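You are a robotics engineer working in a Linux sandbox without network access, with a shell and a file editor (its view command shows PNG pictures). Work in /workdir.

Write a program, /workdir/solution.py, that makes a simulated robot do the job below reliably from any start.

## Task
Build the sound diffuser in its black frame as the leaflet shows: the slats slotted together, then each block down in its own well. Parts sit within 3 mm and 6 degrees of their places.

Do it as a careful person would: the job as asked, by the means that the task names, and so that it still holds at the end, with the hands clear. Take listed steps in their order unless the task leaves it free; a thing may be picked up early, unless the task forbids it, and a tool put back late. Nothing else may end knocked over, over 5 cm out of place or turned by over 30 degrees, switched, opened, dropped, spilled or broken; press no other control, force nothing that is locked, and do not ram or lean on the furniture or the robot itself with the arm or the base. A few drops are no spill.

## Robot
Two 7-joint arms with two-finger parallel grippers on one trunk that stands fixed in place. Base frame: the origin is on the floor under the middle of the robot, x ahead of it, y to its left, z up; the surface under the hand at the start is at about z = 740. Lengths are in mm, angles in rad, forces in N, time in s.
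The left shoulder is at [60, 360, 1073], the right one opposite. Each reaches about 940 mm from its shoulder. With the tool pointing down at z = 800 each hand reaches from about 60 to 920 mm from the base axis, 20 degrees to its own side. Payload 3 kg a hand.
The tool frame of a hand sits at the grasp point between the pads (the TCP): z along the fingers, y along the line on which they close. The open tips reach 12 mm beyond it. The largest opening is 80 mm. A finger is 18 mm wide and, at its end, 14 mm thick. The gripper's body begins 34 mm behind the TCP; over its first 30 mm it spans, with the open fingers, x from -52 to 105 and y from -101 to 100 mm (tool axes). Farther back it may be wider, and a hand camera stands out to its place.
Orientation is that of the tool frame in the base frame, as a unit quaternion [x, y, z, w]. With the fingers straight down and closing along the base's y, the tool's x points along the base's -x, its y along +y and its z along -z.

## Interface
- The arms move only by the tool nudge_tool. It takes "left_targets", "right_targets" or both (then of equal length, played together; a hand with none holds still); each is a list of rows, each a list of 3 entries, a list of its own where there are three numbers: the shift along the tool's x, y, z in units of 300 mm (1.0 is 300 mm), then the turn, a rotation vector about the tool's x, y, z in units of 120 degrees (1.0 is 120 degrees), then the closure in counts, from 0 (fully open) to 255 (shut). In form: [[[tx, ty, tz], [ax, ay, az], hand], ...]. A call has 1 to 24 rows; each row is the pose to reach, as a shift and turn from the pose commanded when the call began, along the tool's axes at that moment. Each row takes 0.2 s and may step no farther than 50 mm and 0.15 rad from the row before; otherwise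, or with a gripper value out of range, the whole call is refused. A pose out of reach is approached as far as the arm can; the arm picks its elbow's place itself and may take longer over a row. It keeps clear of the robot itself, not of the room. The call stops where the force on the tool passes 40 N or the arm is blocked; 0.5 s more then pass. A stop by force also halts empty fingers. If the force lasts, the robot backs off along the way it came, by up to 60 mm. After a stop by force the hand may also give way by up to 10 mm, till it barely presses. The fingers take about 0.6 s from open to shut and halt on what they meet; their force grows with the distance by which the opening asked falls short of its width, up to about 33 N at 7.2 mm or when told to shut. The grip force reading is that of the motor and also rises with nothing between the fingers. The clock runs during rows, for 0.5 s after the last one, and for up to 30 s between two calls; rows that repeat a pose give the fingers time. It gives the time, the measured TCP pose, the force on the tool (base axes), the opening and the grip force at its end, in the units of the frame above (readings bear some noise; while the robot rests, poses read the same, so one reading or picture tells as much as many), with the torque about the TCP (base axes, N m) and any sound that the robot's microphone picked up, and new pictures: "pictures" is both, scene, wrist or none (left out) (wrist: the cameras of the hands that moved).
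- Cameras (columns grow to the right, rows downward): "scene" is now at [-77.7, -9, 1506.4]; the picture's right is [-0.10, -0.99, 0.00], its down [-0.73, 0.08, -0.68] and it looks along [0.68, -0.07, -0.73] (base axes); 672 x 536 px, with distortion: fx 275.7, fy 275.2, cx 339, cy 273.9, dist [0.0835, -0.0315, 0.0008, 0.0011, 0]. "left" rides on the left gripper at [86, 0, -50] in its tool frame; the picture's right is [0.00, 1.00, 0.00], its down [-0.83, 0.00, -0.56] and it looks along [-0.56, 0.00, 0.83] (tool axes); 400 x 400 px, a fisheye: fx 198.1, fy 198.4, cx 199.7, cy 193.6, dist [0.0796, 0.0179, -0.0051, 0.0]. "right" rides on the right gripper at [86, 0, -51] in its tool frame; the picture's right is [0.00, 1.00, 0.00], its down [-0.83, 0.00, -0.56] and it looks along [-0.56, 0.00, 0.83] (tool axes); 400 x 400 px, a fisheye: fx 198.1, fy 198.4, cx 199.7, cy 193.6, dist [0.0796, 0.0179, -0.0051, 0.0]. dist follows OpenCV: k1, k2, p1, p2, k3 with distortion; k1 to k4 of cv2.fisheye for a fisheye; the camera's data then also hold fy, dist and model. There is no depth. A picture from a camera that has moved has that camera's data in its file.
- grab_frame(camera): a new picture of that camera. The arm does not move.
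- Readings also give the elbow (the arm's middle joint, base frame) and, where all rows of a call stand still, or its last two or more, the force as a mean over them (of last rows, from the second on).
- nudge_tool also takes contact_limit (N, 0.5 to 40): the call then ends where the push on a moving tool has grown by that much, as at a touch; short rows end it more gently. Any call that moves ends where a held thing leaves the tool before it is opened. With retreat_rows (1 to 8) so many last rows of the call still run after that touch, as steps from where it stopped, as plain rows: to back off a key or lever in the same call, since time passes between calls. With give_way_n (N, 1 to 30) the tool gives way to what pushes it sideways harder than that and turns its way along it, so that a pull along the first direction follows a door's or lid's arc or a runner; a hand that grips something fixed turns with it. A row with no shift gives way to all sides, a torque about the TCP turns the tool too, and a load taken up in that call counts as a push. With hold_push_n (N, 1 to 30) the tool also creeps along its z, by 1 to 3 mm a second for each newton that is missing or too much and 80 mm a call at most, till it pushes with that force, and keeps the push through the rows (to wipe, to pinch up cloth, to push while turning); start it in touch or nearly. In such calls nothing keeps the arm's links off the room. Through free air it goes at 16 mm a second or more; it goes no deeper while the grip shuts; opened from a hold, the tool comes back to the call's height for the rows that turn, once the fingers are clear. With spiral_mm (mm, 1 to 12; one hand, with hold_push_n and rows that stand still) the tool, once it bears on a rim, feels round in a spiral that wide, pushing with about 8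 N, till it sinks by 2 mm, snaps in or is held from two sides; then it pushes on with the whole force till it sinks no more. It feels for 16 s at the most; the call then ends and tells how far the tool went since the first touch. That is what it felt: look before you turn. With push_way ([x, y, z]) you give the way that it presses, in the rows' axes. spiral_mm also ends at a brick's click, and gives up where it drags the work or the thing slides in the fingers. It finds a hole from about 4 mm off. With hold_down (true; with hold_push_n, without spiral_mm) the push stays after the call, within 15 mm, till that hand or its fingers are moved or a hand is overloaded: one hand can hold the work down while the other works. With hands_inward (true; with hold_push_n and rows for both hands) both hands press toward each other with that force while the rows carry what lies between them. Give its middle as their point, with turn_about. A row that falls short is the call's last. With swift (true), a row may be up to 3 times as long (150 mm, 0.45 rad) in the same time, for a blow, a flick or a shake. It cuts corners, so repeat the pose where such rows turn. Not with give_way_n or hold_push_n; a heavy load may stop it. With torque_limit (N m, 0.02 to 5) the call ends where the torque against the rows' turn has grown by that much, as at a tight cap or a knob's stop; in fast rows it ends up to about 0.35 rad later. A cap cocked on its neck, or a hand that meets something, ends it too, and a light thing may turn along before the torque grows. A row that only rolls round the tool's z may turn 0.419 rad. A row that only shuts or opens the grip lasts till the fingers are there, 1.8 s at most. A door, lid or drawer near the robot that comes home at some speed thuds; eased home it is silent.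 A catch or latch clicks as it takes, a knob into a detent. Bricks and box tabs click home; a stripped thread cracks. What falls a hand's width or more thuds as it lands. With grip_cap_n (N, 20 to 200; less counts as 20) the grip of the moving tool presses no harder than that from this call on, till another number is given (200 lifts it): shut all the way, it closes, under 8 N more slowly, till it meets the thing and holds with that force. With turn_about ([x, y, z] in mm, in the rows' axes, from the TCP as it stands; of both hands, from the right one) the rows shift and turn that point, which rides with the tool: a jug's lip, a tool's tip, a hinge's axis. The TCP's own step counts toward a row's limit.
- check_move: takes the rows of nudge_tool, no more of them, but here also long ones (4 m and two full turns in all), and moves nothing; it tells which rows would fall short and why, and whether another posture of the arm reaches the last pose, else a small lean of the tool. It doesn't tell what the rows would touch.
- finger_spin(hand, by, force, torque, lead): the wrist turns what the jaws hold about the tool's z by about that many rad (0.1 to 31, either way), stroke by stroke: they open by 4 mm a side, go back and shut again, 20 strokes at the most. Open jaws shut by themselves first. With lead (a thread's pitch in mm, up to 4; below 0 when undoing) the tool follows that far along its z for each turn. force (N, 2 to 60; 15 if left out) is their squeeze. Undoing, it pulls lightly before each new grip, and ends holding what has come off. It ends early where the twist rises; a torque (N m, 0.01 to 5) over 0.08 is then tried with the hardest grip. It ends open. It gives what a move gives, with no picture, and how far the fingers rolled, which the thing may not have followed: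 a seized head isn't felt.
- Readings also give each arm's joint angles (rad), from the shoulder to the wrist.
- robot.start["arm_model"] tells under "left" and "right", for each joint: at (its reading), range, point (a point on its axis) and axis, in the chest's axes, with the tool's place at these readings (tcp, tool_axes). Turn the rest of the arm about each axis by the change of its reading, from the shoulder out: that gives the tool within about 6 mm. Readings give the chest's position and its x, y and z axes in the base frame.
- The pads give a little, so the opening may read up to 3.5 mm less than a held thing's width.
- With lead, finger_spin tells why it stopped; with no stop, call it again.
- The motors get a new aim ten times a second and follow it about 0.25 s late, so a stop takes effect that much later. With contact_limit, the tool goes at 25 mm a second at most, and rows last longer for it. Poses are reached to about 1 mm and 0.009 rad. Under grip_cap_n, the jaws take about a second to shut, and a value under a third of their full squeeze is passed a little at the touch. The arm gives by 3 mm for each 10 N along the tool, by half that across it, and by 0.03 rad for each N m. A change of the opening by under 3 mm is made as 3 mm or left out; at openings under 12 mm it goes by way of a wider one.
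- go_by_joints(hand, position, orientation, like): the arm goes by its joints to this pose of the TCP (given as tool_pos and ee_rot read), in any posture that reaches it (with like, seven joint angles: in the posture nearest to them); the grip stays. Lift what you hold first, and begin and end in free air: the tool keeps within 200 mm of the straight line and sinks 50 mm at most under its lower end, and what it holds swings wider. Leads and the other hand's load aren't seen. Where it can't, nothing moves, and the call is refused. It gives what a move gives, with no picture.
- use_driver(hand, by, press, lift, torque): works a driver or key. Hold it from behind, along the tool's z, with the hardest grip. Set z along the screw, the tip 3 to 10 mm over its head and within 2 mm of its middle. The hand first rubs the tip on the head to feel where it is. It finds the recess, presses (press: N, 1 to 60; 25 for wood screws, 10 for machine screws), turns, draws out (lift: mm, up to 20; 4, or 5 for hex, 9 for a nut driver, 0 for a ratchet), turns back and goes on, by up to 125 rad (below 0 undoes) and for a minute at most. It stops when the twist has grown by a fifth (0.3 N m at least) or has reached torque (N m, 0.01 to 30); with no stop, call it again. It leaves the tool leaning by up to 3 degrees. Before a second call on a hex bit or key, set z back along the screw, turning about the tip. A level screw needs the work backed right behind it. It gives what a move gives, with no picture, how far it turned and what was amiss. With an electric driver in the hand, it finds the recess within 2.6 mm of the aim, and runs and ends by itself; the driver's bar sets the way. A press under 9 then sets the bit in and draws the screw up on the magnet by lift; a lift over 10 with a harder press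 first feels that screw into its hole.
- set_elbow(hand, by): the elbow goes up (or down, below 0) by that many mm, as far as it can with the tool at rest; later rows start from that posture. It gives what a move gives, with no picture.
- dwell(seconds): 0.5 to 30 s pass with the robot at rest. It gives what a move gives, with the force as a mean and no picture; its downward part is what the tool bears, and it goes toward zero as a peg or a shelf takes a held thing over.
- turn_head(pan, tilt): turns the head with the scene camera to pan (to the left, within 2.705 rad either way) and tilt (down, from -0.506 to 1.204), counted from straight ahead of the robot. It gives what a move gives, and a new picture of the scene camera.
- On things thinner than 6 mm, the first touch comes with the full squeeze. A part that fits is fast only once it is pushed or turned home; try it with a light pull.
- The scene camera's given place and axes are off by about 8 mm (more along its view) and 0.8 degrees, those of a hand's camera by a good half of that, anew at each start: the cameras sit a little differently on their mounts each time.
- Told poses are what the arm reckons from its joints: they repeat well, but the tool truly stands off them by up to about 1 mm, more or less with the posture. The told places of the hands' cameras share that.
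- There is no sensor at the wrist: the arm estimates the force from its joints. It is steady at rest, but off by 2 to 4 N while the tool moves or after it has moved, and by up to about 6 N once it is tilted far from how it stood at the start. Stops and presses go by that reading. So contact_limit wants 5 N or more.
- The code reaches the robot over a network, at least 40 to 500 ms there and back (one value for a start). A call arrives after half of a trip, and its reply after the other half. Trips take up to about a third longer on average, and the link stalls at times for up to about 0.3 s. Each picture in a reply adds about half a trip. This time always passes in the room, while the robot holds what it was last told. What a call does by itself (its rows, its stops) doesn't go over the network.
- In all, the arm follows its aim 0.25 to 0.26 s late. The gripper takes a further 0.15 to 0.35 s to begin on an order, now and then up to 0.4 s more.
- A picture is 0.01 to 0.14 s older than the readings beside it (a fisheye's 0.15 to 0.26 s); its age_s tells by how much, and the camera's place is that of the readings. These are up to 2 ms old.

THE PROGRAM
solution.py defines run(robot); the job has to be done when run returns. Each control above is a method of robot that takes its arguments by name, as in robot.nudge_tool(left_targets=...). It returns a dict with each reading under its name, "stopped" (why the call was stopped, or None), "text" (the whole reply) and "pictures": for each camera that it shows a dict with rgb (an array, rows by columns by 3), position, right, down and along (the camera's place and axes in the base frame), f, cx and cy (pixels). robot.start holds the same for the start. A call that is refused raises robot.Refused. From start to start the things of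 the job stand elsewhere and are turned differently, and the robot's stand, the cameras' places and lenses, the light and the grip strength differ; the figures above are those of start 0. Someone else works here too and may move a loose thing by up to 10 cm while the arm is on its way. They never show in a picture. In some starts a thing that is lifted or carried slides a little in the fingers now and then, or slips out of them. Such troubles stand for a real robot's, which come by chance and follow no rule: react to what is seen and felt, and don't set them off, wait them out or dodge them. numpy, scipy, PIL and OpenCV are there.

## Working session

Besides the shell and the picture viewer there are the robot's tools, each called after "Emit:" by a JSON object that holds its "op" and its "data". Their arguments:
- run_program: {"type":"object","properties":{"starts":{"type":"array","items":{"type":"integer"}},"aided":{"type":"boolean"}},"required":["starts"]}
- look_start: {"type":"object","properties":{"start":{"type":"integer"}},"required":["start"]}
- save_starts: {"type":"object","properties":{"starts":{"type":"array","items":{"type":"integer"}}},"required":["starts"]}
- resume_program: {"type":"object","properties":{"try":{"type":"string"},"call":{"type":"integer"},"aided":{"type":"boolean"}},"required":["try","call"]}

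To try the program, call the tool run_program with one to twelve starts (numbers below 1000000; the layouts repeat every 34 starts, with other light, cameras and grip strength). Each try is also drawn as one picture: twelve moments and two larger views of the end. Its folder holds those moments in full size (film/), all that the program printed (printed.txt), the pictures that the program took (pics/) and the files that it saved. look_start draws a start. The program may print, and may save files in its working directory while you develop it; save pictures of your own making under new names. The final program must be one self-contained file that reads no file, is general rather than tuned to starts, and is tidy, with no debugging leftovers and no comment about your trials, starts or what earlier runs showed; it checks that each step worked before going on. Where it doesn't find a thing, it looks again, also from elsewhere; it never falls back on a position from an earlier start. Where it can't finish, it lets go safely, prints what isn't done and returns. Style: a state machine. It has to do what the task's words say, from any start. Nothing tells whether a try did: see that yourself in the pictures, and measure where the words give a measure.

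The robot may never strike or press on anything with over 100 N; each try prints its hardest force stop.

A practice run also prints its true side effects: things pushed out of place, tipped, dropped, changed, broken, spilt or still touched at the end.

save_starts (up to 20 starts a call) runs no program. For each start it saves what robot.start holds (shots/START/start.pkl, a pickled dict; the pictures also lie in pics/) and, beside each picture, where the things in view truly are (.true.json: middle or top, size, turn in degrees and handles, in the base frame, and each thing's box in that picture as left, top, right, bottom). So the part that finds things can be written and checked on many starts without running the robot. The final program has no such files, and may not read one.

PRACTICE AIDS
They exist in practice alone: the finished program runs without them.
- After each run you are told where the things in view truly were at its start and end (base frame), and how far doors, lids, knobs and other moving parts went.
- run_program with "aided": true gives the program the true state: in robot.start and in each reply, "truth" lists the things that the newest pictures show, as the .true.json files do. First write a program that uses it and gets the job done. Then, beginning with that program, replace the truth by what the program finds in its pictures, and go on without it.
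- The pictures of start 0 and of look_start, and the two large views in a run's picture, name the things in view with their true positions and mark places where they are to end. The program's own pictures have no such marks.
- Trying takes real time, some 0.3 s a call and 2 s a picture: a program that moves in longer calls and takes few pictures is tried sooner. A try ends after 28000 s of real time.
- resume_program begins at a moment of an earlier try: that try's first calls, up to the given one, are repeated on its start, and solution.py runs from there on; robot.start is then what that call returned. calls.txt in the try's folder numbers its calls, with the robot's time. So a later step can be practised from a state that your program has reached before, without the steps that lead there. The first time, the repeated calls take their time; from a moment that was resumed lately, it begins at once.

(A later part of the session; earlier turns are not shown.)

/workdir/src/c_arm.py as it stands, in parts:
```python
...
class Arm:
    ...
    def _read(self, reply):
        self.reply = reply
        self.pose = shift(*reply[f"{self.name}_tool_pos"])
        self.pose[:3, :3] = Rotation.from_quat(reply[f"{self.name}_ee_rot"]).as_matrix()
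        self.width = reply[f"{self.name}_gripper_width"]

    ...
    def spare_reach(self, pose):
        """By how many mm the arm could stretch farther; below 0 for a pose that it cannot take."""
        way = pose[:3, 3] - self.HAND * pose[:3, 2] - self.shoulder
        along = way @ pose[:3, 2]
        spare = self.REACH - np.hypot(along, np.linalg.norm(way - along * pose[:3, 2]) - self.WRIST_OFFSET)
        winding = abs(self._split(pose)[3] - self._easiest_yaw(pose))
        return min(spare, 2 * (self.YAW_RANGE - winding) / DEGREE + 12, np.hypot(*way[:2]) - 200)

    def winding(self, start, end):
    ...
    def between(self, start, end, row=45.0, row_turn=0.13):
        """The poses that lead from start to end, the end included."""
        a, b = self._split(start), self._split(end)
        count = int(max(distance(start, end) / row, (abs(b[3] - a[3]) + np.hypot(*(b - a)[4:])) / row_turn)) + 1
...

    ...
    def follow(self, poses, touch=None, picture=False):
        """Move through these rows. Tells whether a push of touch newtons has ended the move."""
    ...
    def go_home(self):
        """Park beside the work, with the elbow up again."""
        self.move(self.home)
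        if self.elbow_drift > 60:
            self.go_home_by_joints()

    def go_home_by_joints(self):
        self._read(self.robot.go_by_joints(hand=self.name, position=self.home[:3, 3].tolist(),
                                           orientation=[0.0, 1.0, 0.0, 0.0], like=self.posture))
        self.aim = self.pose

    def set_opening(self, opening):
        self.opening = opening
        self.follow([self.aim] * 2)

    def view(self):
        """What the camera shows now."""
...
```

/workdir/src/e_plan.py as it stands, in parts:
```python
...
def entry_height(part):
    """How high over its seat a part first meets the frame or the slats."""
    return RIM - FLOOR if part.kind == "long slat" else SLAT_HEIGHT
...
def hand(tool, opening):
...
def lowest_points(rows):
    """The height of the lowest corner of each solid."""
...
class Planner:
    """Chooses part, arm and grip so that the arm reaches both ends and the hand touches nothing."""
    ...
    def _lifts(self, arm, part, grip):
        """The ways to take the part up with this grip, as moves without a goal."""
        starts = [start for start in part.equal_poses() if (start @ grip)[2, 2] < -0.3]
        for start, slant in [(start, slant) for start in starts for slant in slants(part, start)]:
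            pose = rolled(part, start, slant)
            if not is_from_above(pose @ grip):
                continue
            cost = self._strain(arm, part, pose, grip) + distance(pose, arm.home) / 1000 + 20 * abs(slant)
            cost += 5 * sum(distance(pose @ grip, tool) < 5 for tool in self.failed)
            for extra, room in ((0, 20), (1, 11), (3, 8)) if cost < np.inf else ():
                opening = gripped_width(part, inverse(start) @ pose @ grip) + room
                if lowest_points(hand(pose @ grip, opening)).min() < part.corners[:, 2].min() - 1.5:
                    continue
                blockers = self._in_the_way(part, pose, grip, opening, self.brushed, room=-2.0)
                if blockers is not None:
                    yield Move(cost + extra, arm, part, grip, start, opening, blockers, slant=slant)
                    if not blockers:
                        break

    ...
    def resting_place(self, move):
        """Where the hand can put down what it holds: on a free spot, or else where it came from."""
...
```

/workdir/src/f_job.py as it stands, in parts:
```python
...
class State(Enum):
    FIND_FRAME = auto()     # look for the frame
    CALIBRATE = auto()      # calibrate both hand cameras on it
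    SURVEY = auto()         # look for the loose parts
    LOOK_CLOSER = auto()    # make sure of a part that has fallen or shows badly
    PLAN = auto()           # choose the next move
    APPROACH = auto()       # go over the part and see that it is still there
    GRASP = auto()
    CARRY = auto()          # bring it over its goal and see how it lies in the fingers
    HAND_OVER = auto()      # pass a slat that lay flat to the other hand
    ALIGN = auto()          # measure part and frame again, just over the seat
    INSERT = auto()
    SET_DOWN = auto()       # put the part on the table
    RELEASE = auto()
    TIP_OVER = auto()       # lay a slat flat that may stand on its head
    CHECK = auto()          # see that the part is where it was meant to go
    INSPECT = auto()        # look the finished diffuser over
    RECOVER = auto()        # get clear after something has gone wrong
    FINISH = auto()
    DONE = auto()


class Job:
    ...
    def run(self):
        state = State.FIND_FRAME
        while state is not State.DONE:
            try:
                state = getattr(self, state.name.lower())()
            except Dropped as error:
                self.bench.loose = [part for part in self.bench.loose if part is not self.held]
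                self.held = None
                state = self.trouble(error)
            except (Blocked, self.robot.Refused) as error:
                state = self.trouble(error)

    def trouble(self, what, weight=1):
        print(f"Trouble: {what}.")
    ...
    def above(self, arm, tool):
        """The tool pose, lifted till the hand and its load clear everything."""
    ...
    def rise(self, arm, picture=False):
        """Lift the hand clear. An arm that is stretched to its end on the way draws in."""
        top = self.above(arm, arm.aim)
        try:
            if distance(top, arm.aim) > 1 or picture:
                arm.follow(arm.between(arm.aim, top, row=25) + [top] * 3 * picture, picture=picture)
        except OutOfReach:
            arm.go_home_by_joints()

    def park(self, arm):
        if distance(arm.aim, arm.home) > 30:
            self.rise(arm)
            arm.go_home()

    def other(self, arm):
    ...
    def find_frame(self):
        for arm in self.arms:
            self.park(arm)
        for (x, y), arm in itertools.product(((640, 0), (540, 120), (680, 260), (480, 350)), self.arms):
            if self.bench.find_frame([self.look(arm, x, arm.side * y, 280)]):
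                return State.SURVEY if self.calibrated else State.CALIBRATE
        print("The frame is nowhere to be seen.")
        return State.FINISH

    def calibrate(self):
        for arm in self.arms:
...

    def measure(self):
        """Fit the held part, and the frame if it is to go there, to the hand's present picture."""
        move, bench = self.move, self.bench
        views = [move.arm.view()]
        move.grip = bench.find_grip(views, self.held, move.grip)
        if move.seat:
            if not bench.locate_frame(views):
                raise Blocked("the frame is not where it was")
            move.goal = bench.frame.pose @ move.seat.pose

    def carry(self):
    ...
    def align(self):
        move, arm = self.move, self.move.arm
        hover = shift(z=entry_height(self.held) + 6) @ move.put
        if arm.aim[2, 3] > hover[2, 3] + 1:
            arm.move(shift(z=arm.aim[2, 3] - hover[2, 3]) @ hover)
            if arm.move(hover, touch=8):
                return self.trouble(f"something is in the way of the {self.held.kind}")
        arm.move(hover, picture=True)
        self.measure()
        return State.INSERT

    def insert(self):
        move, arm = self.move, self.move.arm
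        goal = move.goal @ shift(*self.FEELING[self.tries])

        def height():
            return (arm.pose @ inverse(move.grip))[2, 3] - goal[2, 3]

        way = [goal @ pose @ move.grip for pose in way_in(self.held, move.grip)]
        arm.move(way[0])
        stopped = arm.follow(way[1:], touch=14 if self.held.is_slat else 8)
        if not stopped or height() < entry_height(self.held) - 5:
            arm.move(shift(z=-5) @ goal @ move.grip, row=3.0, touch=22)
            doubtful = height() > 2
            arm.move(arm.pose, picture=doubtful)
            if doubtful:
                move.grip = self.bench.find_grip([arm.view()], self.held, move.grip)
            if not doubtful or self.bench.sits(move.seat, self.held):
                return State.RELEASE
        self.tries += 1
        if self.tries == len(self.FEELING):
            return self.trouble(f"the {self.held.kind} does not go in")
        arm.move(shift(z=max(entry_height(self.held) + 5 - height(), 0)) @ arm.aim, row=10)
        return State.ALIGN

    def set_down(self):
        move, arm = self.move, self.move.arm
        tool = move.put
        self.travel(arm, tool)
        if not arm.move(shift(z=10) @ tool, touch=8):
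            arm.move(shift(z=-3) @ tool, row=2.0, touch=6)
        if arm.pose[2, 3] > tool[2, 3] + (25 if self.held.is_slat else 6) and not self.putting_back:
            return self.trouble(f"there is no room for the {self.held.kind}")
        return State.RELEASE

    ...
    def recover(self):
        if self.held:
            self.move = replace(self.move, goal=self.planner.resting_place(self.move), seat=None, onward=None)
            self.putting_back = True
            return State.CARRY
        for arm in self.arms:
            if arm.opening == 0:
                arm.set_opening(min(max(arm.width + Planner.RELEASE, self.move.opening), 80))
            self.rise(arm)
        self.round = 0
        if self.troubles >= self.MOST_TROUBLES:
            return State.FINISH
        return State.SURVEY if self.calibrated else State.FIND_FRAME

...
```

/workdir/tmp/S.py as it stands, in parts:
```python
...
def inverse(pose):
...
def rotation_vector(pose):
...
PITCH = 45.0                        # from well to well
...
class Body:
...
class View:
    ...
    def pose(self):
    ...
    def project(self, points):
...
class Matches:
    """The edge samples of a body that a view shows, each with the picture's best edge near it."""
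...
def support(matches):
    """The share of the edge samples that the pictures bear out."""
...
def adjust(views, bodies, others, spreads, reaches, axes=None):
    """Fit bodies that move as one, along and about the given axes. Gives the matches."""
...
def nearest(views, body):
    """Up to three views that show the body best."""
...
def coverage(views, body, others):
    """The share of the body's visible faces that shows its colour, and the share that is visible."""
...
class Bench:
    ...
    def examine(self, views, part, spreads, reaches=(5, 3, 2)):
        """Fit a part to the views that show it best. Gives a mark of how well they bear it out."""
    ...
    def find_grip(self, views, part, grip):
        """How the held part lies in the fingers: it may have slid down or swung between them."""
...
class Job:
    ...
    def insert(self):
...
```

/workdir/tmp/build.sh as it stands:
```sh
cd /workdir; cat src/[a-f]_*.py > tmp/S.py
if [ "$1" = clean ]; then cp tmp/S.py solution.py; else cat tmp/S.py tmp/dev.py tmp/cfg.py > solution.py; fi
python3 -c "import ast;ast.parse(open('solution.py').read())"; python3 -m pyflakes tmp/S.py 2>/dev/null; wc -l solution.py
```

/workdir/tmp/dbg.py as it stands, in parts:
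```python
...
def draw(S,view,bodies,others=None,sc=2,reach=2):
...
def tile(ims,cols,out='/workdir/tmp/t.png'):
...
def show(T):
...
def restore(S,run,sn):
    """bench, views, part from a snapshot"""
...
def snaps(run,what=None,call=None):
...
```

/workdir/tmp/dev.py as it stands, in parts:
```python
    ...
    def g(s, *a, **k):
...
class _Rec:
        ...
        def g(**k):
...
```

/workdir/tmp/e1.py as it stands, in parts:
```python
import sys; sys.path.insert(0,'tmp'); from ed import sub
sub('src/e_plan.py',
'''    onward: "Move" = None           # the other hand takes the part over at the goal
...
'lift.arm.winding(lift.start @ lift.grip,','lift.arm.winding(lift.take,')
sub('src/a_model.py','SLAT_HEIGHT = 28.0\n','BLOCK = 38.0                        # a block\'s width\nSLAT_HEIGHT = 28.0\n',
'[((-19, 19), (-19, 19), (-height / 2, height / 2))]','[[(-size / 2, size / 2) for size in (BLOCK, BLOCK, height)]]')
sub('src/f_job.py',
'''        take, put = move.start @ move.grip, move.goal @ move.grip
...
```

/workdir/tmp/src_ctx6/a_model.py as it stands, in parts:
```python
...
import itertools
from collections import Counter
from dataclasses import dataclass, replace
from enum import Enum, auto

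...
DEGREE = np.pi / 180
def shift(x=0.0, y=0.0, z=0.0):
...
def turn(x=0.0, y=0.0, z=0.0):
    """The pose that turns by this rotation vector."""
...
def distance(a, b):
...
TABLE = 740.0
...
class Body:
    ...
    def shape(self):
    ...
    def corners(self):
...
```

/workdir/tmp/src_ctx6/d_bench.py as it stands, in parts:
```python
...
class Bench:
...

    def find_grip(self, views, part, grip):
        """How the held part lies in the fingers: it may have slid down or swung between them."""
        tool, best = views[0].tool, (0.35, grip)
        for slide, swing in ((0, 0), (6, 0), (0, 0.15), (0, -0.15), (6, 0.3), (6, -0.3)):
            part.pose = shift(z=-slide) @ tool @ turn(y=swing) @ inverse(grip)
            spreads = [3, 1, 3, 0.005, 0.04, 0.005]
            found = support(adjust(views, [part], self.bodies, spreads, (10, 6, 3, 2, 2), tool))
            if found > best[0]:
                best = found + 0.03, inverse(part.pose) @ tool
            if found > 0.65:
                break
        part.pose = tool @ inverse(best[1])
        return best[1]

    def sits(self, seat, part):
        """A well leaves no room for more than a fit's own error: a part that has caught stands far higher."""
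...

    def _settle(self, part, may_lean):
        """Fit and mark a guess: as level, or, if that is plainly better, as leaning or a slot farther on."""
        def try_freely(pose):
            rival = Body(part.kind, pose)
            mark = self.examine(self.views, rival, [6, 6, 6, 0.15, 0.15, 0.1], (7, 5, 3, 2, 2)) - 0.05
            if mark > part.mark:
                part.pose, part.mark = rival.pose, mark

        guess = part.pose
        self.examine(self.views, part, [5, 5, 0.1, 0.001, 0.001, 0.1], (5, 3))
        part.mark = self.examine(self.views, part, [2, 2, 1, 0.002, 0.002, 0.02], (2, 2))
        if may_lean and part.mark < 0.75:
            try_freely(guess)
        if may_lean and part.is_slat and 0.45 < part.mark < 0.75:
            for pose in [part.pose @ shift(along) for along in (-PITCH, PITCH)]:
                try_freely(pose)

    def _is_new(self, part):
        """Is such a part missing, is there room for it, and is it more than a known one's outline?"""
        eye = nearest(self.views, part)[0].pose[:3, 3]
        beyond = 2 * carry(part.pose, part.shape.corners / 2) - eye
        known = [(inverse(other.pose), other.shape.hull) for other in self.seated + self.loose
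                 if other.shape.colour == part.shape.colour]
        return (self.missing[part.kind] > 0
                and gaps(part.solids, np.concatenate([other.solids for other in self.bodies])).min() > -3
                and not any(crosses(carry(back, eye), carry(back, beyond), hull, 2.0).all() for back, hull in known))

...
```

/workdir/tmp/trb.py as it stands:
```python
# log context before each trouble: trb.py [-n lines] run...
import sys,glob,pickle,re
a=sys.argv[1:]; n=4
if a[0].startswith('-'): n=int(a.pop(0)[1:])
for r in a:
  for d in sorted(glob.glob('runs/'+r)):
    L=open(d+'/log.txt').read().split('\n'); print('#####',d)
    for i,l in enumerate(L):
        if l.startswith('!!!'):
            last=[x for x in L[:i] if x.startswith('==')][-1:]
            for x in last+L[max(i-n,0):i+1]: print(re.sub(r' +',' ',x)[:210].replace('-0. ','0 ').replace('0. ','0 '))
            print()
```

View /workdir/tmp/t.png

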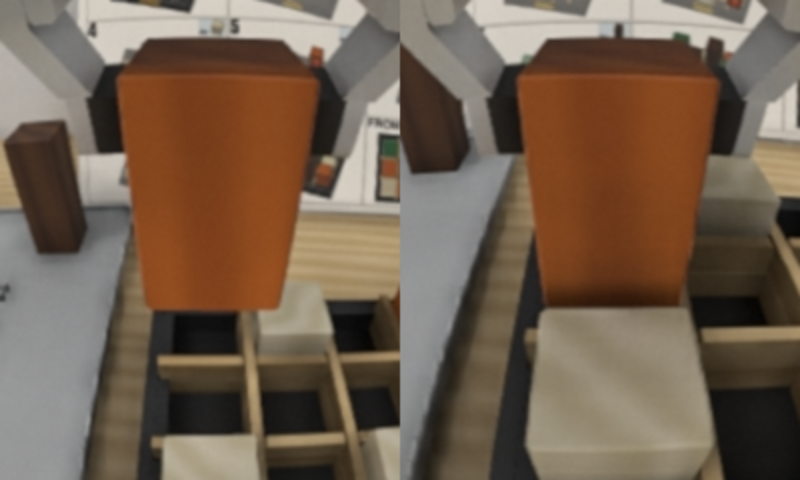

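```bash
cd /workdir && python3 - <<'E'
import sys; sys.path.insert(0,'tmp')
from dbg import *
import re,collections
M=[]
for d in sorted(glob.glob('runs/01[3-9]_*')):
    m=None
    for l in open(d+'/log.txt'):
        if l.startswith('#'): call=l.split()[0]
        if l.startswith('=='): m=dict(d=d[5:],call=call,kind=' '.join(l.split()[2:4]).strip(','),g=[],e=[],name=l[3:44]); M.append(m)
        if l.startswith('   grip') and m: m['g'].append([float(x) for x in re.findall(r'-?\d+\.\d*',l)])
        if l.startswith('   end at'): m['e'].append([float(x) for x in re.findall(r'-?\d+\.\d*',l)])
for k in sorted({m['kind'] for m in M if m['e']}):
    ms=[m for m in M if m['kind']==k and m['e']]; g=np.array([m['g'][0] for m in ms]); e=np.array([m['e'][-1] for m in ms])
    print(k,len(ms),dict(collections.Counter(len(m['e']) for m in ms)),'carry median',np.median(g,0)[[0,1,2,3,5]],'mad',1.5*np.median(abs(g-np.median(g,0)),0)[[1,2,3,5]],'end',np.median(e,0)[:3],1.5*np.median(abs(e-np.median(e,0)),0)[:3])
for m in M:
    if m['e'] and (len(m['e'])>1 or max(abs(m['g'][0][1]),abs(m['g'][0][3]))>3.5 or abs(m['g'][0][5])>2.5): print(m['d'],m['call'],m['name'][:32],len(m['e']),*[f'{g[0]}({g[1]},{g[3]},{g[5]}°)' for g in m['g'][:3]])
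E
```

```text
brown block 27 {1: 27} carry median [ 0.78 -0.1   0.3  -1.   -0.2 ] mad [1.05 0.45 0.45 0.45] end [0.5 0.  0.1] [0.3  0.45 0.6 ]
green block 29 {1: 29} carry median [ 0.88 -0.2   0.3  -0.9   0.4 ] mad [0.6  0.3  0.75 0.45] end [ 0.6  0.2 -0.4] [0.3  0.3  0.45]
handover long 5 {2: 1, 1: 4} carry median [ 0.73 -0.5   0.1   0.    0.  ] mad [0.15 0.75 1.5  0.6 ] end [-0.3 -0.4 -0.6] [0.45 0.3  0.3 ]
handover short 1 {1: 1} carry median [ 0.73  2.5   0.2   1.   -0.4 ] mad [0. 0. 0. 0.] end [-0.2  0.   0.7] [0. 0. 0.]
long slat 37 {2: 2, 8: 1, 1: 32, 3: 2} carry median [ 0.82  0.6   0.5  -0.9   0.  ] mad [0.75 1.05 1.05 0.3 ] end [ 0.2 -0.5 -0.3] [0.6  0.15 0.45]
orange block 43 {1: 42, 7: 1} carry median [ 0.8 -0.4  0.2 -0.5  0.3] mad [0.75 0.3  0.6  0.45] end [ 0.6  0.2 -0.7] [0.45 0.45 0.45]
short slat 76 {8: 1, 1: 73, 2: 2} carry median [ 0.75  0.7   0.2  -0.2   0.1 ] mad [2.1  0.9  0.75 0.3 ] end [0.4 0.1 0. ] [0.3  0.3  0.75]
white block 51 {1: 48, 2: 2, 3: 1} carry median [ 0.79 -1.    0.1  -0.3   0.1 ] mad [0.75 0.3  0.9  0.45] end [ 0.6  0.3 -0.9] [0.3  0.45 0.6 ]
013_start34 #96 right handover long slat from [6 2 0.56(2.7,-3.1,-2.1°) 0.77(0.1,1.0,1.1°) 0.78(0.1,-0.1,-0.0°)
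013_start34 #157 left short slat, column 1 from [ 8 0.82(-1.1,-0.7,0.3°) 0.67(0.4,-2.7,-0.9°) 0.73(-0.0,-0.0,-0.0°)
013_start34 #243 left short slat, column 2 from [ 2 0.74(-0.5,-1.3,1.1°) 0.72(0.1,-0.8,0.6°) 0.68(-0.1,1.8,-0.3°)
013_start36 #71 left long slat, row 1 from [771. 2 0.84(1.9,-1.5,-0.0°) 0.83(-0.2,0.0,0.5°) 0.8(-0.8,0.6,-2.4°)
013_start36 #111 left long slat, row 2 from [712. 8 0.81(0.0,-1.2,-0.1°) 0.84(0.5,-0.2,0.3°) 0.82(-0.4,-0.5,4.4°)
013_start41 #35 left long slat, row 1 from [733. 1 0.78(0.7,3.8,0.7°) 0.79(0.2,-0.2,0.0°)
015_start39 #162 left short slat, column 3 from [ 1 0.71(4.3,0.1,0.4°) 0.79(0.5,0.4,-0.0°)
017_start63 #81 left long slat, row 1 from [735. 3 0.88(1.8,-0.9,-0.5°) 0.85(0.4,-0.7,-0.2°) 0.88(0.4,1.1,-2.3°)
017_start63 #147 left short slat, column 2 from [ 1 0.79(4.2,-1.3,-0.1°) 0.7(-1.7,10.1,14.1°)
017_start63 #165 left short slat, column 3 from [ 2 0.8(4.5,0.1,-1.2°) 0.66(1.8,-2.9,-4.8°) 0.84(-1.4,-0.2,-1.6°)
017_start64 #138 right white block, row 1, column 2 0.83(0.1,-2.0,-0.3°) 0.81(-0.1,0.3,0.1°) 0.83(-0.2,-0.2,-0.1°)
018_start65 #188 right white block, row 3, column 1 0.67(-1.6,5.5,0.0°) 0.79(1.2,0.1,-1.5°)
018_start66 #85 left short slat, column 2 from [ 1 0.78(3.6,-1.1,-0.1°) 0.69(0.1,-1.0,0.1°)
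018_start67 #32 left long slat, row 1 from [684. 2 0.89(1.0,-1.4,0.1°) 0.9(0.1,-0.5,0.1°) 0.9(0.4,-0.2,-2.9°)
019_start69 #99 left short slat, column 1 from [ 1 0.79(4.6,0.2,-0.1°) 0.84(-0.1,0.1,-0.1°)
019_start69 #135 left short slat, column 3 from [ 1 0.75(3.8,0.9,-0.2°) 0.78(0.5,-0.9,-0.0°)
019_start71 #317 right white block, row 3, column 2 0.77(-1.2,-0.0,0.1°) 0.74(4.1,-3.8,-2.9°) 0.69(-3.4,0.5,-3.6°)
019_start71 #357 right orange block, row 2, colum 7 0.7(-0.7,-1.3,-0.3°) 0.64(-3.8,7.4,15.5°) 0.66(-0.8,-0.0,-0.2°)
019_start74 #35 left long slat, row 1 from [732. 3 0.89(1.4,-0.5,0.2°) 0.9(0.1,-0.5,0.2°) 0.88(0.1,-0.6,-3.0°)
019_start74 #119 left short slat, column 3 from [ 1 0.66(4.7,-1.8,0.0°) 0.78(0.0,-0.4,-0.1°)
019_start74 #137 left short slat, column 4 from [ 1 0.72(3.7,-0.1,0.3°) 0.79(0.5,0.0,-0.0°)
019_start74 #305 right white block, row 3, column 3 0.76(-0.9,-0.8,1.4°) 0.74(4.6,-4.1,-2.9°) 0.66(2.8,-2.0,0.2°)
```

```bash
cd /workdir && cat > tmp/t25.py <<'E'
# hover grips: tight fit against wide fit
import sys; sys.path.insert(0,'/workdir/tmp')
from dbg import *
import S,re
for run in sorted(glob.glob('runs/'+sys.argv[1])):
    st={}; cur=None; k=0
    calls=[]
    for l in open(run+'/log.txt'):
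        if l.startswith('#'): cur=l.split()[-1]
        if l.startswith('=='): k=0
        if l.startswith('   grip'): k+=1; calls.append((cur,k))
    SN=snaps(run,'grip')
    for sn,(state,k) in zip(SN,calls):
        if state!='ALIGN' or k!=2: continue
        b,V,part=restore(S,run,sn); g=sn['extra']; tool=V[0].tool
        part.pose=tool@S.inverse(g); s0=S.support(S.adjust(V,[part],b.bodies,[.5,.5,.5,.003,.006,.003],(3,2,2),tool)); g0=S.inverse(part.pose)@tool
        g1=b.find_grip(V,part,g); s1=S.support([S.Matches(V[0],part,b.bodies,2)])
        def d(x):
            T=S.inverse(x)@g; return np.array([T[0,3],T[2,3],np.degrees(S.rotation_vector(T)[1])])
        if abs(d(g1)).max()>1.6 or abs(d(g0)).max()>1.3 or s0<0.55 or s1-s0>0.07: print(run[5:],sn['call'],part.kind,f'{s0:.2f}',d(g0).round(1),f'{s1:.2f}',d(g1).round(1),flush=True)
E
(python3 tmp/t25.py '01[37]_*' > tmp/o1.txt 2>&1 &); python3 tmp/t25.py '01[89]_*' > tmp/o2.txt 2>&1; sleep 3; cat tmp/o1.txt tmp/o2.txt | tr -s ' '
```

```text
013_start34 169 short slat 0.63 [ 0.1 -0.2 -0. ] 0.67 [ 0.7 -2.9 -0.9]
017_start62 98 short slat 0.53 [-0.2 -0.2 0. ] 0.57 [-0.5 1.1 0.7]
017_start63 157 short slat 0.60 [ 0.2 -0. 0. ] 0.70 [-1.7 10.1 14.1]
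017_start63 175 short slat 0.63 [-0. -0.1 0. ] 0.66 [ 1.8 -2.9 -4.8]
017_start63 201 short slat 0.59 [-0. 0.1 -0.1] 0.68 [-0.1 1.1 0.8]
017_start63 277 white block 0.55 [ 0.1 -0.1 -0. ] 0.83 [ 3.2 -3. -2.2]
017_start63 433 green block 0.75 [-0.6 -0.1 -0.2] 0.86 [-1.5 0.4 -0.4]
017_start64 94 short slat 0.74 [ 0.2 -0.2 -0. ] 0.82 [-0.1 -0.8 0.5]
017_start64 402 brown block 0.72 [ 0.3 0. -0. ] 0.89 [ 0.2 -0.7 0.3]
018_start62 77 short slat 0.64 [-0. 0.1 -0. ] 0.73 [-0.4 1.6 0.3]
018_start62 168 white block 0.70 [-0.2 -0. 0.1] 0.81 [-2.2 2.1 1.5]
018_start62 501 brown block 0.52 [-0. 0. -0.] 0.63 [-0.1 7.4 0.5]
018_start65 270 orange block 0.61 [ 0.1 -0.3 0.1] 0.72 [ 0.7 -0.6 0.9]
018_start66 131 short slat 0.68 [ 0. -0.1 0. ] 0.70 [ 3.7 -0.1 0.6]
018_start66 345 orange block 0.61 [0.1 0. 0. ] 0.63 [-0.3 7.6 1.5]
019_start69 165 short slat 0.60 [0.1 0.1 0. ] 0.65 [-0.5 2.8 1. ]
019_start69 205 white block 0.61 [ 0.3 -0. 0.1] 0.71 [ 0.3 -0.3 0.6]
019_start71 328 white block 0.82 [-0. -0.3 -0. ] 0.74 [ 4.1 -3.8 -2.9]
019_start71 368 orange block 0.59 [-0.1 -0.2 0.1] 0.61 [-3.9 7.4 15.5]
019_start74 315 white block 0.80 [0.2 0. 0.1] 0.74 [ 4.6 -4.1 -2.9]
019_start74 360 orange block 0.63 [-0.1 -0.2 0.1] 0.71 [-0.5 0. 0.2]
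019_start77 77 short slat 0.66 [ 0.3 -0.1 -0. ] 0.70 [ 0.7 -2.6 -0.8]
019_start77 113 short slat 0.70 [ 0.1 -0.1 -0. ] 0.79 [ 0.2 -0.8 -0.2]
019_start77 325 orange block 0.59 [ 0.1 -0.3 0.1] 0.72 [ 0.9 10.2 -0.3]
019_start80 113 short slat 0.78 [ 0.1 -0.1 0.1] 0.85 [ 0.3 -0.8 -0.2]
019_start80 316 white block 0.79 [-0.2 0. 0. ] 0.82 [-1. -0.2 2. ]
019_start80 444 brown block 0.74 [0.1 0.3 0.1] 0.83 [-0.4 -0.2 0.7]
019_start84 77 short slat 0.78 [-0. -0.1 -0. ] 0.85 [ 2.8 -0.2 -0.6]
019_start84 131 short slat 0.75 [ 0. -0.1 -0. ] 0.73 [ 0.6 -1.7 -1.5]
019_start84 328 orange block 0.89 [-0.2 0.2 -0. ] 0.88 [-1.9 0.6 1.7]
019_start84 444 brown block 0.51 [ 0.2 -0.3 0.1] 0.54 [0.6 7.2 0.5]
```

```bash
cd /workdir && python3 tmp/trb.py -2 019_start69 | grep -v "^$" | sed -n '2,4p;14,21p' | cut -c1-200; grep "^==" runs/019_start69/log.txt | tail -3 | tr -s ' '| cut -c1-220; python3 tmp/calls.py 019_start69 537 547 | sed 's/T \[[^]]*\]//; s/. *left joints allow.*//' | cut -c1-380; python3 tmp/calls.py 019_start69 25 26 | cut -c1-480
```

```text
 judged 0.63 ['short slat [575.7 153.2 756.7][0 0 90.3] 0.65'] missing {'short slat': 1}
#26 t100 LOOK_CLOSER
!!! TROUBLE the right arm falls short
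#246 t726 GRASP
 touch 7 STOP short of end [-0.4 0.1 6.9] F [-0.7, 0.5, 0.9] T [-0.02, -0.07, 0.09]
!!! TROUBLE the fingers have met something near the white block
== right aside white block from [ 551.5 -457.4 760.5][95.3 89.2 2.1] to [ 432.2 -440.5 762.5][0 0 0.] grip [ 0 0 23.3][ 0 -45. 0.] cost 5.7 open 58 slant 0
#266 t805 GRASP
 touch 7 STOP short of end [0 0.4 6.7] F [-0.1, 0.6, 1.8] T [0.08, 0.17, 0.13]
!!! TROUBLE the fingers have met something near the white block
== right orange block, row 1, column 4 from [ 629.6 -394.8 774.8][0 -0.1 -1.3] to [ 655.6 -186.2 790.2][ 0.1 -0.1 -0.1] grip [ 0 0 30.5][ 0 0 0.] cost 0.8 open 58 slant 0
== right aside green block from [ 436.6 -500.3 758.2][-90. -0. -1.1] to [ 391.4 -440.2 782.5][0. 0. 0.] grip [ 0. 0. 35.3][ 0. -45. 90.] cost 4.8 open 58 slant 0
== right green block, row 1, column 5 from [ 391.1 -440. 780.2][ 0.1 -0.1 -0.3] to [ 655.3 -231.1 798.7][ 0. -0.1 -0.1] grip [ 0. 0. 32.5][ 0. -0. 90.] cost 0.2 open 58 slant 0
== left aside green block from [ 356.3 -226.9 757.7][ 90. -0. -101.] to [ 392.4 -279.6 782.5][0. 0. 0.] grip [ 0. 0. 35.3][ 0. -45. -90.] cost 5.7 open 58 slant 0
537 nudge_tool right 13 rows to [ 209.3  256.9 -140.4][ 0.3  0.3 90.2] g102 limNone -> [400.2, -440.3, 1019.7] F [0.2, -0.1, 0.5]  w 48.2 J [0.06, -0.58, -0.3, 2.75, -0.2, 0.96, -0.07] | None | right joints allow a turn about the tool's z of: [3.142, -4.189]
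538 check_move left 12 rows to [   8.4 -734.   203.7][ 26.6 -26.6  87.1] g0 limNone every row is in reach
539 nudge_tool left 22 rows to [  54.5 -453.7   96. ][-35.3  16.3 127.4] g70 limNone -> [346.4, -14.3, 925.1] F [-2.9, 0.2, -0.2]  w 57.8 J [0.95, 0.11, 0.12, 2.34, -0.63, 1.0, -0.79] | None 
540 nudge_tool left 13 rows to [-168.5  117.7  -51.9][-36.8  12.8  47.1] g70 limNone -> [322.4, -219.7, 882.5] F [-0.4, 0.2, -1.2]  w 57.8 J [1.14, 0.47, 0.11, 2.02, -1.37, 0.73, -0.97] | None 
541 nudge_tool left 1 rows to [-0.5  2.1 -1. ][ 0.3 -0.1 -0.3] g70 limNone -> [320.1, -222.0, 882.6] F [0.5, 1.2, -0.6]  w 57.8 J [1.15, 0.47, 0.11, 2.02, -1.36, 0.73, -0.97] | None 
542 nudge_tool left 5 rows to [-89.  -0.  89.][0. 0. 0.] g70 lim7 -> [320.6, -222.0, 757.0] F [-1.2, 2.6, 2.4]  w 57.8 J [1.2, 0.76, 0.04, 1.88, -1.54, 0.69, -0.74] | None 
543 nudge_tool left 2 rows to [0. 0. 0.][0. 0. 0.] g255 limNone -> [320.6, -222.0, 757.2] F [-1.5, 2.9, 2.2]  w 38.0 J [1.2, 0.76, 0.04, 1.88, -1.54, 0.69, -0.74] | None 
544 nudge_tool left 6 rows to [ 91.9   0.  -92. ][ 0. -0. -0.] g255 limNone -> [320.3, -221.5, 887.2] F [-2.2, 0.9, -2.1]  w 38.0 J [1.15, 0.46, 0.11, 2.02, -1.35, 0.73, -0.98] | None 
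545 nudge_tool left 22 rows to [95.3 51.4  9.4][ 16.5 -54.6 -91.6] g255 limNone -> [351.3, -252.6, 926.9] F [-1.5, 0.5, -1.9]  w 38.0 J [0.92, 0.59, 0.3, 1.63, -0.42, 1.03, -1.18] | None | left hand out of reach, approached as far as the arm can: row 12 (row 12: the arm would meet the other arm; short by 7.0 mm and 0.122 rad
546 nudge_tool left 15 rows to [ 14.   45.3 -19.5][ -5.6 -34.2 -46.4] g255 limNone -> [351.2, -253.7, 927.0] F [-1.2, 1.2, -1.2]  w 38.0 J [0.93, 0.59, 0.3, 1.62, -0.42, 1.03, -1.17] | None | left hand out of reach, approached as far as the arm can: row 1 (row 1: the arm would meet the other arm; short by 4.0 mm and 0.087 rad
547 nudge_tool left 17 rows to [ 16.9  56.6 -19.2][-11.8 -41.7 -57.8] g255 limNone -> [351.2, -253.7, 927.2] F [-1.3, 1.2, -1.2]  w 38.0 J [0.93, 0.59, 0.3, 1.62, -0.42, 1.03, -1.17] | None | left hand out of reach, approached as far as the arm can: row 1 (row 1: the arm would meet the other arm; short by 6.0 mm and 0.087 rad
25 nudge_tool left 16 rows to [  10.2 -134.2    0. ][ -0.   0. -90.] g0 limNone -> [585.6, 155.0, 910.6] F [-0.2, -1.0, 0.4] T [0.26, 0.09, 0.01] w 79.9 J [0.41, 0.27, -0.04, 2.16, 0.02, 0.71, 0.35] | None | left joints allow a turn about the tool's z of: [4.189, -2.269]
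26 nudge_tool left 16 rows to [ 10.  -10.2   0.2][-0.1  0.  90. ] g0 limNone -> [575.8, 143.7, 909.9] F [-1.6, -0.1, 0.4] T [0.19, -0.07, 0.07] w 79.9 J [0.22, 0.26, 0.17, 2.18, -0.08, 0.7, -1.12] | None | left joints allow a turn about the tool's z of: [2.618, -3.316]
```

```bash
cd /workdir && python3 tmp/calls.py 019_start69 27 31 | sed 's/T \[[^]]*\]//; s/. *[a-z]* joints allow.*//' | cut -c1-400; grep "   guess" runs/019_start69/log.txt | head -4
```

```text
27 nudge_tool left 13 rows to [ 295.8 -175.5 -110. ][ -0.   0. -90.] g0 limNone -> [399.9, 439.7, 1020.3] F [-1.2, -2.4, 2.0]  w 79.9 J [-0.14, -0.56, -0.09, 2.76, -0.06, 0.95, -0.18] | None 
28 nudge_tool right 8 rows to [109.7 109.5 109.6][ 0.   0.1 -0. ] g0 limNone -> [307.1, -345.9, 927.3] F [-1.1, -0.1, 0.8]  w 79.9 J [-0.94, -1.72, 1.31, 3.03, 1.32, 1.75, -0.83] | None | right hand out of reach, approached as far as the arm can: row 5 (row 5: joint 2, 4 at its end (1 is at the shoulder); short by 28.0 mm and 0.0 rad
29 nudge_tool right 4 rows to [16.4 15.5 17.4][ 0.1 -0.3 -0. ] g0 limNone -> [307.1, -344.7, 926.3] F [-1.3, -0.6, 0.9]  w 79.9 J [-0.93, -1.72, 1.31, 3.03, 1.33, 1.75, -0.83] | None | right hand out of reach, approached as far as the arm can: row 1 (row 1: joint 2, 4 at its end (1 is at the shoulder); short by 27.0 mm and 0.0 rad
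30 nudge_tool right 7 rows to [-103.9  -56.   -64.4][ 0.1 -0.3 -0. ] g0 limNone -> [411.4, -401.0, 989.6] F [-0.2, 0.4, 2.2]  w 79.9 J [-1.4, -1.34, 1.18, 2.68, 1.12, 1.54, -0.97] | None 
31 nudge_tool right 8 rows to [-180.   -79.9   -0.4][-0.  -0.1 -0. ] g0 limNone -> [590.8, -481.0, 989.6] F [-0.8, -0.4, 0.5]  w 79.9 J [-2.02, -1.17, 1.46, 2.08, 1.17, 1.47, -0.96] | None 
   guess long slat [719.7 153.9 756.3][-0.  -0.  90.4] 0.6 of 16
   guess short slat [575.5 154.2 758.6][-0.   0.  90.3] 0.54 of 10
   guess short slat [539.3 153.2 758.1][ 0.1  0.  90.5] 0.58 of 5
   guess brown block [392.6 -40.1 790.9][ 0.  -0.1 -0.1] 0.75 of 4
```

```bash
cd /workdir && python3 - <<'E'
import sys; sys.path.insert(0,'tmp'); from ed import sub
sub('src/c_arm.py',
'''        return min(spare, 2 * (self.YAW_RANGE - winding) / DEGREE + 12, np.hypot(*way[:2]) - 200)
''','''        from_other_hand = np.hypot(*(pose[:2, 3] - self.home[:2, 3] * (1, -1)))
        return min(spare, 2 * (self.YAW_RANGE - winding) / DEGREE + 12, np.hypot(*way[:2]) - 260, from_other_hand - 270)
''',
'''        self.move(self.home)
        if self.elbow_drift > 60:
            self.go_home_by_joints()
''','''        with suppress(OutOfReach):
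            self.move(self.home)
        if self.elbow_drift > 60 or distance(self.aim, self.home) > 30:
            self._read(self.robot.go_by_joints(hand=self.name, position=self.home[:3, 3].tolist(),
                                               orientation=[0.0, 1.0, 0.0, 0.0], like=self.posture))
            self.aim = self.pose
''',
'''
    def go_home_by_joints(self):
        self._read(self.robot.go_by_joints(hand=self.name, position=self.home[:3, 3].tolist(),
                                           orientation=[0.0, 1.0, 0.0, 0.0], like=self.posture))
        self.aim = self.pose
''','')
sub('src/a_model.py','from collections import Counter\n','from collections import Counter\nfrom contextlib import suppress\n')
sub('src/f_job.py',
'''        """Lift the hand clear. An arm that is stretched to its end on the way draws in."""
        top = self.above(arm, arm.aim)
        try:
            if distance(top, arm.aim) > 1 or picture:
                arm.follow(arm.between(arm.aim, top, row=25) + [top] * 3 * picture, picture=picture)
        except OutOfReach:
            arm.go_home_by_joints()

    def park(self, arm):
        if distance(arm.aim, arm.home) > 30:
            self.rise(arm)
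            arm.go_home()
''','''        top = self.above(arm, arm.aim)
        if distance(top, arm.aim) > 1 or picture:
            arm.follow(arm.between(arm.aim, top, row=25) + [top] * 3 * picture, picture=picture)

    def park(self, arm):
        if distance(arm.aim, arm.home) > 30:
            with suppress(OutOfReach):
                self.rise(arm)
            arm.go_home()
''',
'''    def measure(self):
        """Fit the held part, and the frame if it is to go there, to the hand's present picture."""
        move, bench = self.move, self.bench
        views = [move.arm.view()]
        move.grip = bench.find_grip(views, self.held, move.grip)
''','''    def measure(self, again=False):
        """Fit the held part, and the frame if it is to go there, to the hand's present picture."""
        move, bench = self.move, self.bench
        views = [move.arm.view()]
        move.grip = bench.find_grip(views, self.held, move.grip, again)
''',
'''        if arm.aim[2, 3] > hover[2, 3] + 1:
            arm.move(shift(z=arm.aim[2, 3] - hover[2, 3]) @ hover)
            if arm.move(hover, touch=8):
                return self.trouble(f"something is in the way of the {self.held.kind}")
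        arm.move(hover, picture=True)
        self.measure()
        return State.INSERT
''','''        arm.move(shift(z=arm.aim[2, 3] - hover[2, 3]) @ hover)
        if arm.move(hover, touch=8):
            self.tries += 3
            return State.BACK_OUT
        arm.move(hover, picture=True)
        self.measure(again=True)
        return State.INSERT
''',
'''            doubtful = height() > 2
            arm.move(arm.pose, picture=doubtful)
            if doubtful:
                move.grip = self.bench.find_grip([arm.view()], self.held, move.grip)
            if not doubtful or self.bench.sits(move.seat, self.held):
                return State.RELEASE
        self.tries += 1
        if self.tries == len(self.FEELING):
            return self.trouble(f"the {self.held.kind} does not go in")
        arm.move(shift(z=max(entry_height(self.held) + 5 - height(), 0)) @ arm.aim, row=10)
        return State.ALIGN
''','''            arm.move(arm.pose)
            if height() < 4:
                return State.RELEASE
        return State.BACK_OUT

    def back_out(self):
        arm = self.move.arm
        arm.move(shift(z=entry_height(self.held) + 5) @ arm.aim, row=10)
        self.tries += 1
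        return State.CARRY if self.tries < len(self.FEELING) else self.trouble(f"the {self.held.kind} does not go in")
''',
'''    INSERT = auto()
''','''    INSERT = auto()
    BACK_OUT = auto()       # draw back a part that has caught on an edge
''',
'''            arm.move(shift(z=-3) @ tool, row=2.0, touch=6)
''','''            lowest = carry(move.goal, self.held.shape.corners)[:, 2].min()
            arm.move(shift(z=TABLE - 3 - lowest) @ tool, row=2.0, touch=6)
''',
'''        if self.held:
            self.move = replace(self.move, goal=self.planner.resting_place(self.move), seat=None, onward=None)
            self.putting_back = True
            return State.CARRY
        for arm in self.arms:
            if arm.opening == 0:
                arm.set_opening(min(max(arm.width + Planner.RELEASE, self.move.opening), 80))
            self.rise(arm)
''','''        for arm in self.arms:
            if arm.opening == 0 and not (self.held and arm is self.move.arm):
                arm.set_opening(min(max(arm.width + Planner.RELEASE, self.move.opening), 80))
            self.park(arm)
        if self.held:
            goal = self.move.start if self.putting_back else self.planner.resting_place(self.move)
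            self.move, self.putting_back = replace(self.move, goal=goal, seat=None, onward=None), True
            return State.CARRY
''',
'''        self.held = None
        for arm in self.arms:
            try:
                if arm.opening == 0:
                    arm.set_opening(min(arm.width + Planner.RELEASE, 80))
''','''        for arm in self.arms:
            try:
                if self.held and arm is self.move.arm:
                    self.held = None
                    arm.move(shift(z=TABLE + 15 - arm.aim[2, 3]) @ arm.aim, touch=7)
                if arm.opening == 0:
                    arm.set_opening(min(arm.width + Planner.RELEASE, 80))
''')
sub('src/d_bench.py',
'''    def find_grip(self, views, part, grip):
        """How the held part lies in the fingers: it may have slid down or swung between them."""
        tool, best = views[0].tool, (0.35, grip)
        for slide, swing in ((0, 0), (6, 0), (0, 0.15), (0, -0.15), (6, 0.3), (6, -0.3)):
''','''    def find_grip(self, views, part, grip, again):
        """How the held part lies in the fingers: it may have slid down or swung between them.

        Low over its seat a part is half hidden. So a grip that is measured again changes only
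        if the picture plainly speaks for that.
        """
        tool, best = views[0].tool, (0.35, grip)
        if again:
            part.pose = tool @ inverse(grip)
            found = support(adjust(views, [part], self.bodies, [0.5] * 3 + [0.004] * 3, (3, 2, 2), tool))
            best = found + 0.09, inverse(part.pose) @ tool
        for slide, swing in ((0, 0), (6, 0), (0, 0.15), (0, -0.15), (6, 0.3), (6, -0.3)):
''',
'''            if found > 0.65:
                break
        part.pose = tool''','''            if best[0] > 0.72:
                break
        part.pose = tool''',
'''        if may_lean and part.is_slat and 0.45 < part.mark < 0.75:
''','''        if may_lean and not part.is_slat and part.mark < 0.65 and coverage(
                nearest(self.views, part), part, self.bodies)[0] > 0.7:
            top = shift(*guess[:2, 3], carry(guess, part.shape.corners)[:, 2].max())
            for x, y in ((1, 0), (-1, 0), (0, 1), (0, -1)):
                try_freely(top @ turn(*guess[:3, :3] @ (0.45 * x, 0.45 * y, 0)) @ inverse(top) @ guess)
        if may_lean and part.is_slat and 0.45 < part.mark < 0.75:
''')
sub('src/e_plan.py',
'''                if lowest_points(hand(pose @ grip, opening)).min() < part.corners[:, 2].min() - 1.5:
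                    continue
''','''                headroom = lowest_points(hand(pose @ grip, opening)).min() - part.corners[:, 2].min()
                if headroom < -1.5:
                    continue
                extra += 3 * (headroom < 9)         # a tray's rim may be there
''')
E
sed -i 's/b.find_grip(V,part,sn\[.extra.\])/b.find_grip(V,part,sn["extra"],False)/' tmp/t24.py
sh tmp/build.sh; python3 tmp/t21.py 019_start71:421 019_start71:481 018_start62:192 018_start66:214 | tr -s ' '
```

```text
1871 solution.py
019_start71:421 {'orange block': 1} 16s
019_start71:481 {'orange block': 1} 23s
 orange block [658.19 151.24 814.38] [ 5.95 -31.65 -2.13] 0.37
 orange block [658.12 151.25 814.2 ] [ 6.1 -31.79 -2.43] 0.35
018_start62:192 {'long slat': 2, 'short slat': 4, 'white block': 4, 'orange block': 4, 'green block': 3, 'brown block': 3} 90s
 short slat [648.08 304.71 757.58] [ 0.02 -0.01 89.97] 0.93
 brown block [785.77 225.27 796. ] [-0.03 -0.01 -2.03] 0.92
 white block [ 554.75 -325.37 763.53] [-0.01 0. 0.43] 0.92
 brown block [787.93 224.74 794.3 ] [-0.57 -0.86 -1.17] 0.91
 orange block [ 624.36 -185.33 775.93] [-0. -0.01 0.36] 0.91
 -> [('short slat', '[648.01 305.23 757.29] [ 0.03 -0.01 90.03]', np.float64(0.92))]
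018_start66:214 {'white block': 1} 12s
 white block [ 441.05 -159.15 757.75] [-93.56 89.99 -92.43] 0.89
 white block [ 441.38 -159.34 757.36] [-58.11 88.56 -57.13] 0.85
 white block [ 441.34 -159.41 757.49] [-63.37 88.5 -62.39] 0.84
 white block [ 441.32 -159.49 757.63] [-68.48 88.35 -67.49] 0.83
 white block [ 438.99 -160.8 755.57] [-3.32 -3.06 0.65] 0.65
 -> [('white block', '[ 441.23 -159.5 757.61] [-68.65 88.34 -67.72]', np.float64(0.87))]
```

```bash
cd /workdir && cat > tmp/t26.py <<'E'
import sys; sys.path.insert(0,'/workdir/tmp')
from dbg import *
import S
run='runs/019_start71'; sn=[s for s in snaps(run) if s['what']=='parts' and s['call']<=421][-1]; b,V,_=restore(S,run,sn); b.views=V
res=[]
for ty in (-0.7,-0.55,-0.4,-0.2,0,0.2,0.4,0.55):
    p=S.Body('orange block',S.shift(657,150,805)@S.turn(y=ty)); m=b.examine(V,p,[6,6,6,.15,.15,.1],(7,5,3,2,2)); print(ty,round(m,2),show(p.pose),S.coverage(S.nearest(V,p),p,b.bodies)); res.append((m,p))
p=max(res,key=lambda r:r[0])[1]
ims=[]
for v in S.nearest(V,p):
    im=draw(S,v,[p],b.bodies,sc=4); c=np.clip((1600-v.project(p.pose[:3,3])*4).astype(int),250,1350); ims.append(im[c[1]-250:c[1]+250,c[0]-250:c[0]+250])
tile(ims,3)
E
rm -f tmp/t.png; python3 tmp/t26.py | tr -s ' '
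```

```text
-0.7 0.72 [655.41 149.6 806.09] [ 6.74 -43.34 -2.01] (np.float64(0.9980468352996756), np.float64(1.0))
-0.55 0.73 [655.41 149.6 806.09] [ 6.71 -43.33 -1.94] (np.float64(0.99804866314531), np.float64(1.0))
-0.4 0.72 [655.43 149.6 806.22] [ 7.17 -43.08 -2.67] (np.float64(0.99807406885634), np.float64(1.0))
-0.2 0.31 [655.86 148.96 805.66] [ 0.1 -14.45 2.03] (np.float64(0.9473383215116216), np.float64(0.9988942176920572))
0 0.24 [656.64 150.38 806.14] [2.77 0.63 1.95] (np.float64(0.8877054938110366), np.float64(0.9670205662669543))
0.2 0.32 [661.81 150.84 806.57] [3.07 7.84 2.67] (np.float64(0.7966178178688773), np.float64(0.9739315128933367))
0.4 0.34 [661.6 151.4 806.28] [2.91 8.3 2.72] (np.float64(0.8061345335842967), np.float64(0.9734310050854021))
0.55 0.24 [658.72 151.18 800.56] [ 3.58 25.74 4.19] (np.float64(0.8263238258467849), np.float64(0.8917609986850387))
```

View /workdir/tmp/t.png

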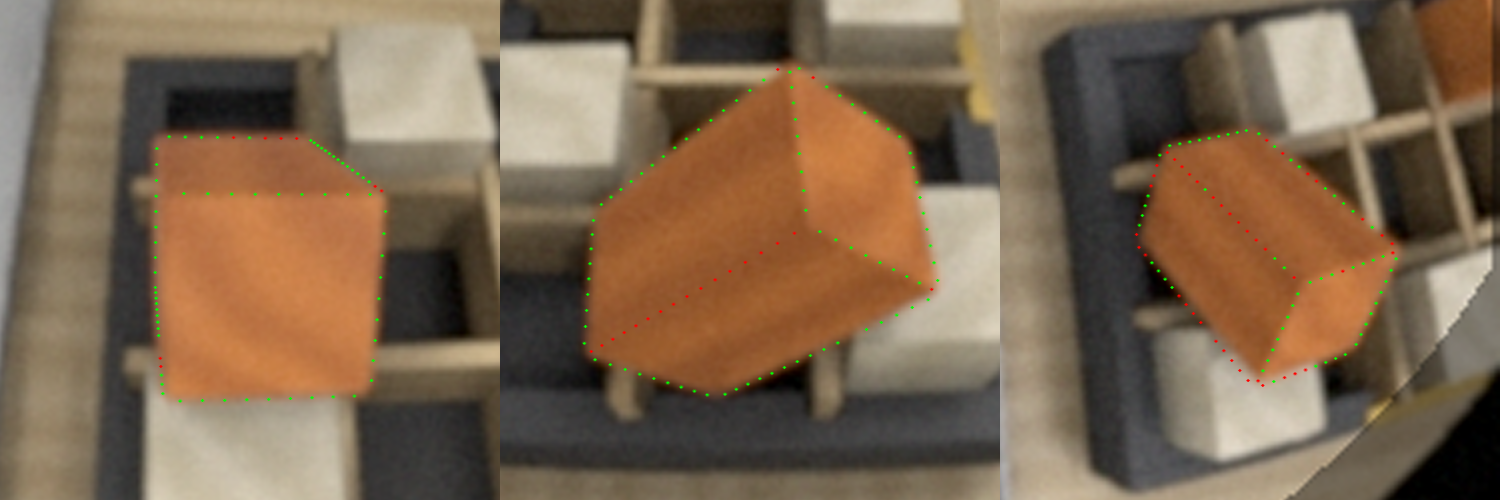

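```bash
cd /workdir && python3 - <<'E'
import sys; sys.path.insert(0,'tmp'); from ed import sub
import re
s=open('src/d_bench.py').read()
i=s.index('    def _settle'); j=s.index('    def _is_new')
s=s[:i]+'''    def _settle(self, part, may_lean):
        """Fit and mark a guess: as level, or, if that is plainly better, as leaning or a slot farther on."""
        def try_freely(pose, reach):
            rival = Body(part.kind, pose)
            reaches = [r for r in (16, 11, 7, 5, 3, 2, 2) if r <= reach]
            mark = self.examine(self.views, rival, np.multiply(reach / 7, [6, 6, 6, 0.15, 0.15, 0.1]), reaches) - 0.05
            if mark > part.mark:
                part.pose, part.mark = rival.pose, mark

        guess = part.pose
        self.examine(self.views, part, [5, 5, 0.1, 0.001, 0.001, 0.1], (5, 3))
        part.mark = self.examine(self.views, part, [2, 2, 1, 0.002, 0.002, 0.02], (2, 2))
        if not may_lean or part.mark > 0.75:
            return
        try_freely(guess, 7)
        if part.is_slat:
            for pose in [part.pose @ shift(along) for along in (-PITCH, PITCH) if 0.45 < part.mark < 0.75]:
                try_freely(pose, 7)
        elif part.mark < 0.65 and self._is_new(part) and coverage(self.views, part, self.bodies)[0] > 0.5:
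            for x, y in ((0.6, 0), (-0.6, 0), (0, 0.6), (0, -0.6)):
                try_freely(shift(z=8) @ guess @ turn(x, y), 16)

'''+s[j:]
open('src/d_bench.py','w').write(s)
E
sh tmp/build.sh; for r in 018_start62 018_start66; do grep -B25 -A0 "TROUBLE" /dev/null; python3 - <<E
import sys; sys.path.insert(0,'tmp')
from dbg import *
print([s['call'] for s in snaps('runs/$r','parts')])
E
done; python3 tmp/t21.py 019_start71:421 019_start71:435 019_start71:470  | tr -s ' '
```

```text
1871 solution.py
[19, 193, 210, 233, 266, 410]
[20, 193, 216, 235, 287, 397]
019_start71:421 {'orange block': 1} 11s
019_start71:435 {'orange block': 1} 11s
019_start71:470 {'orange block': 1} 10s
```

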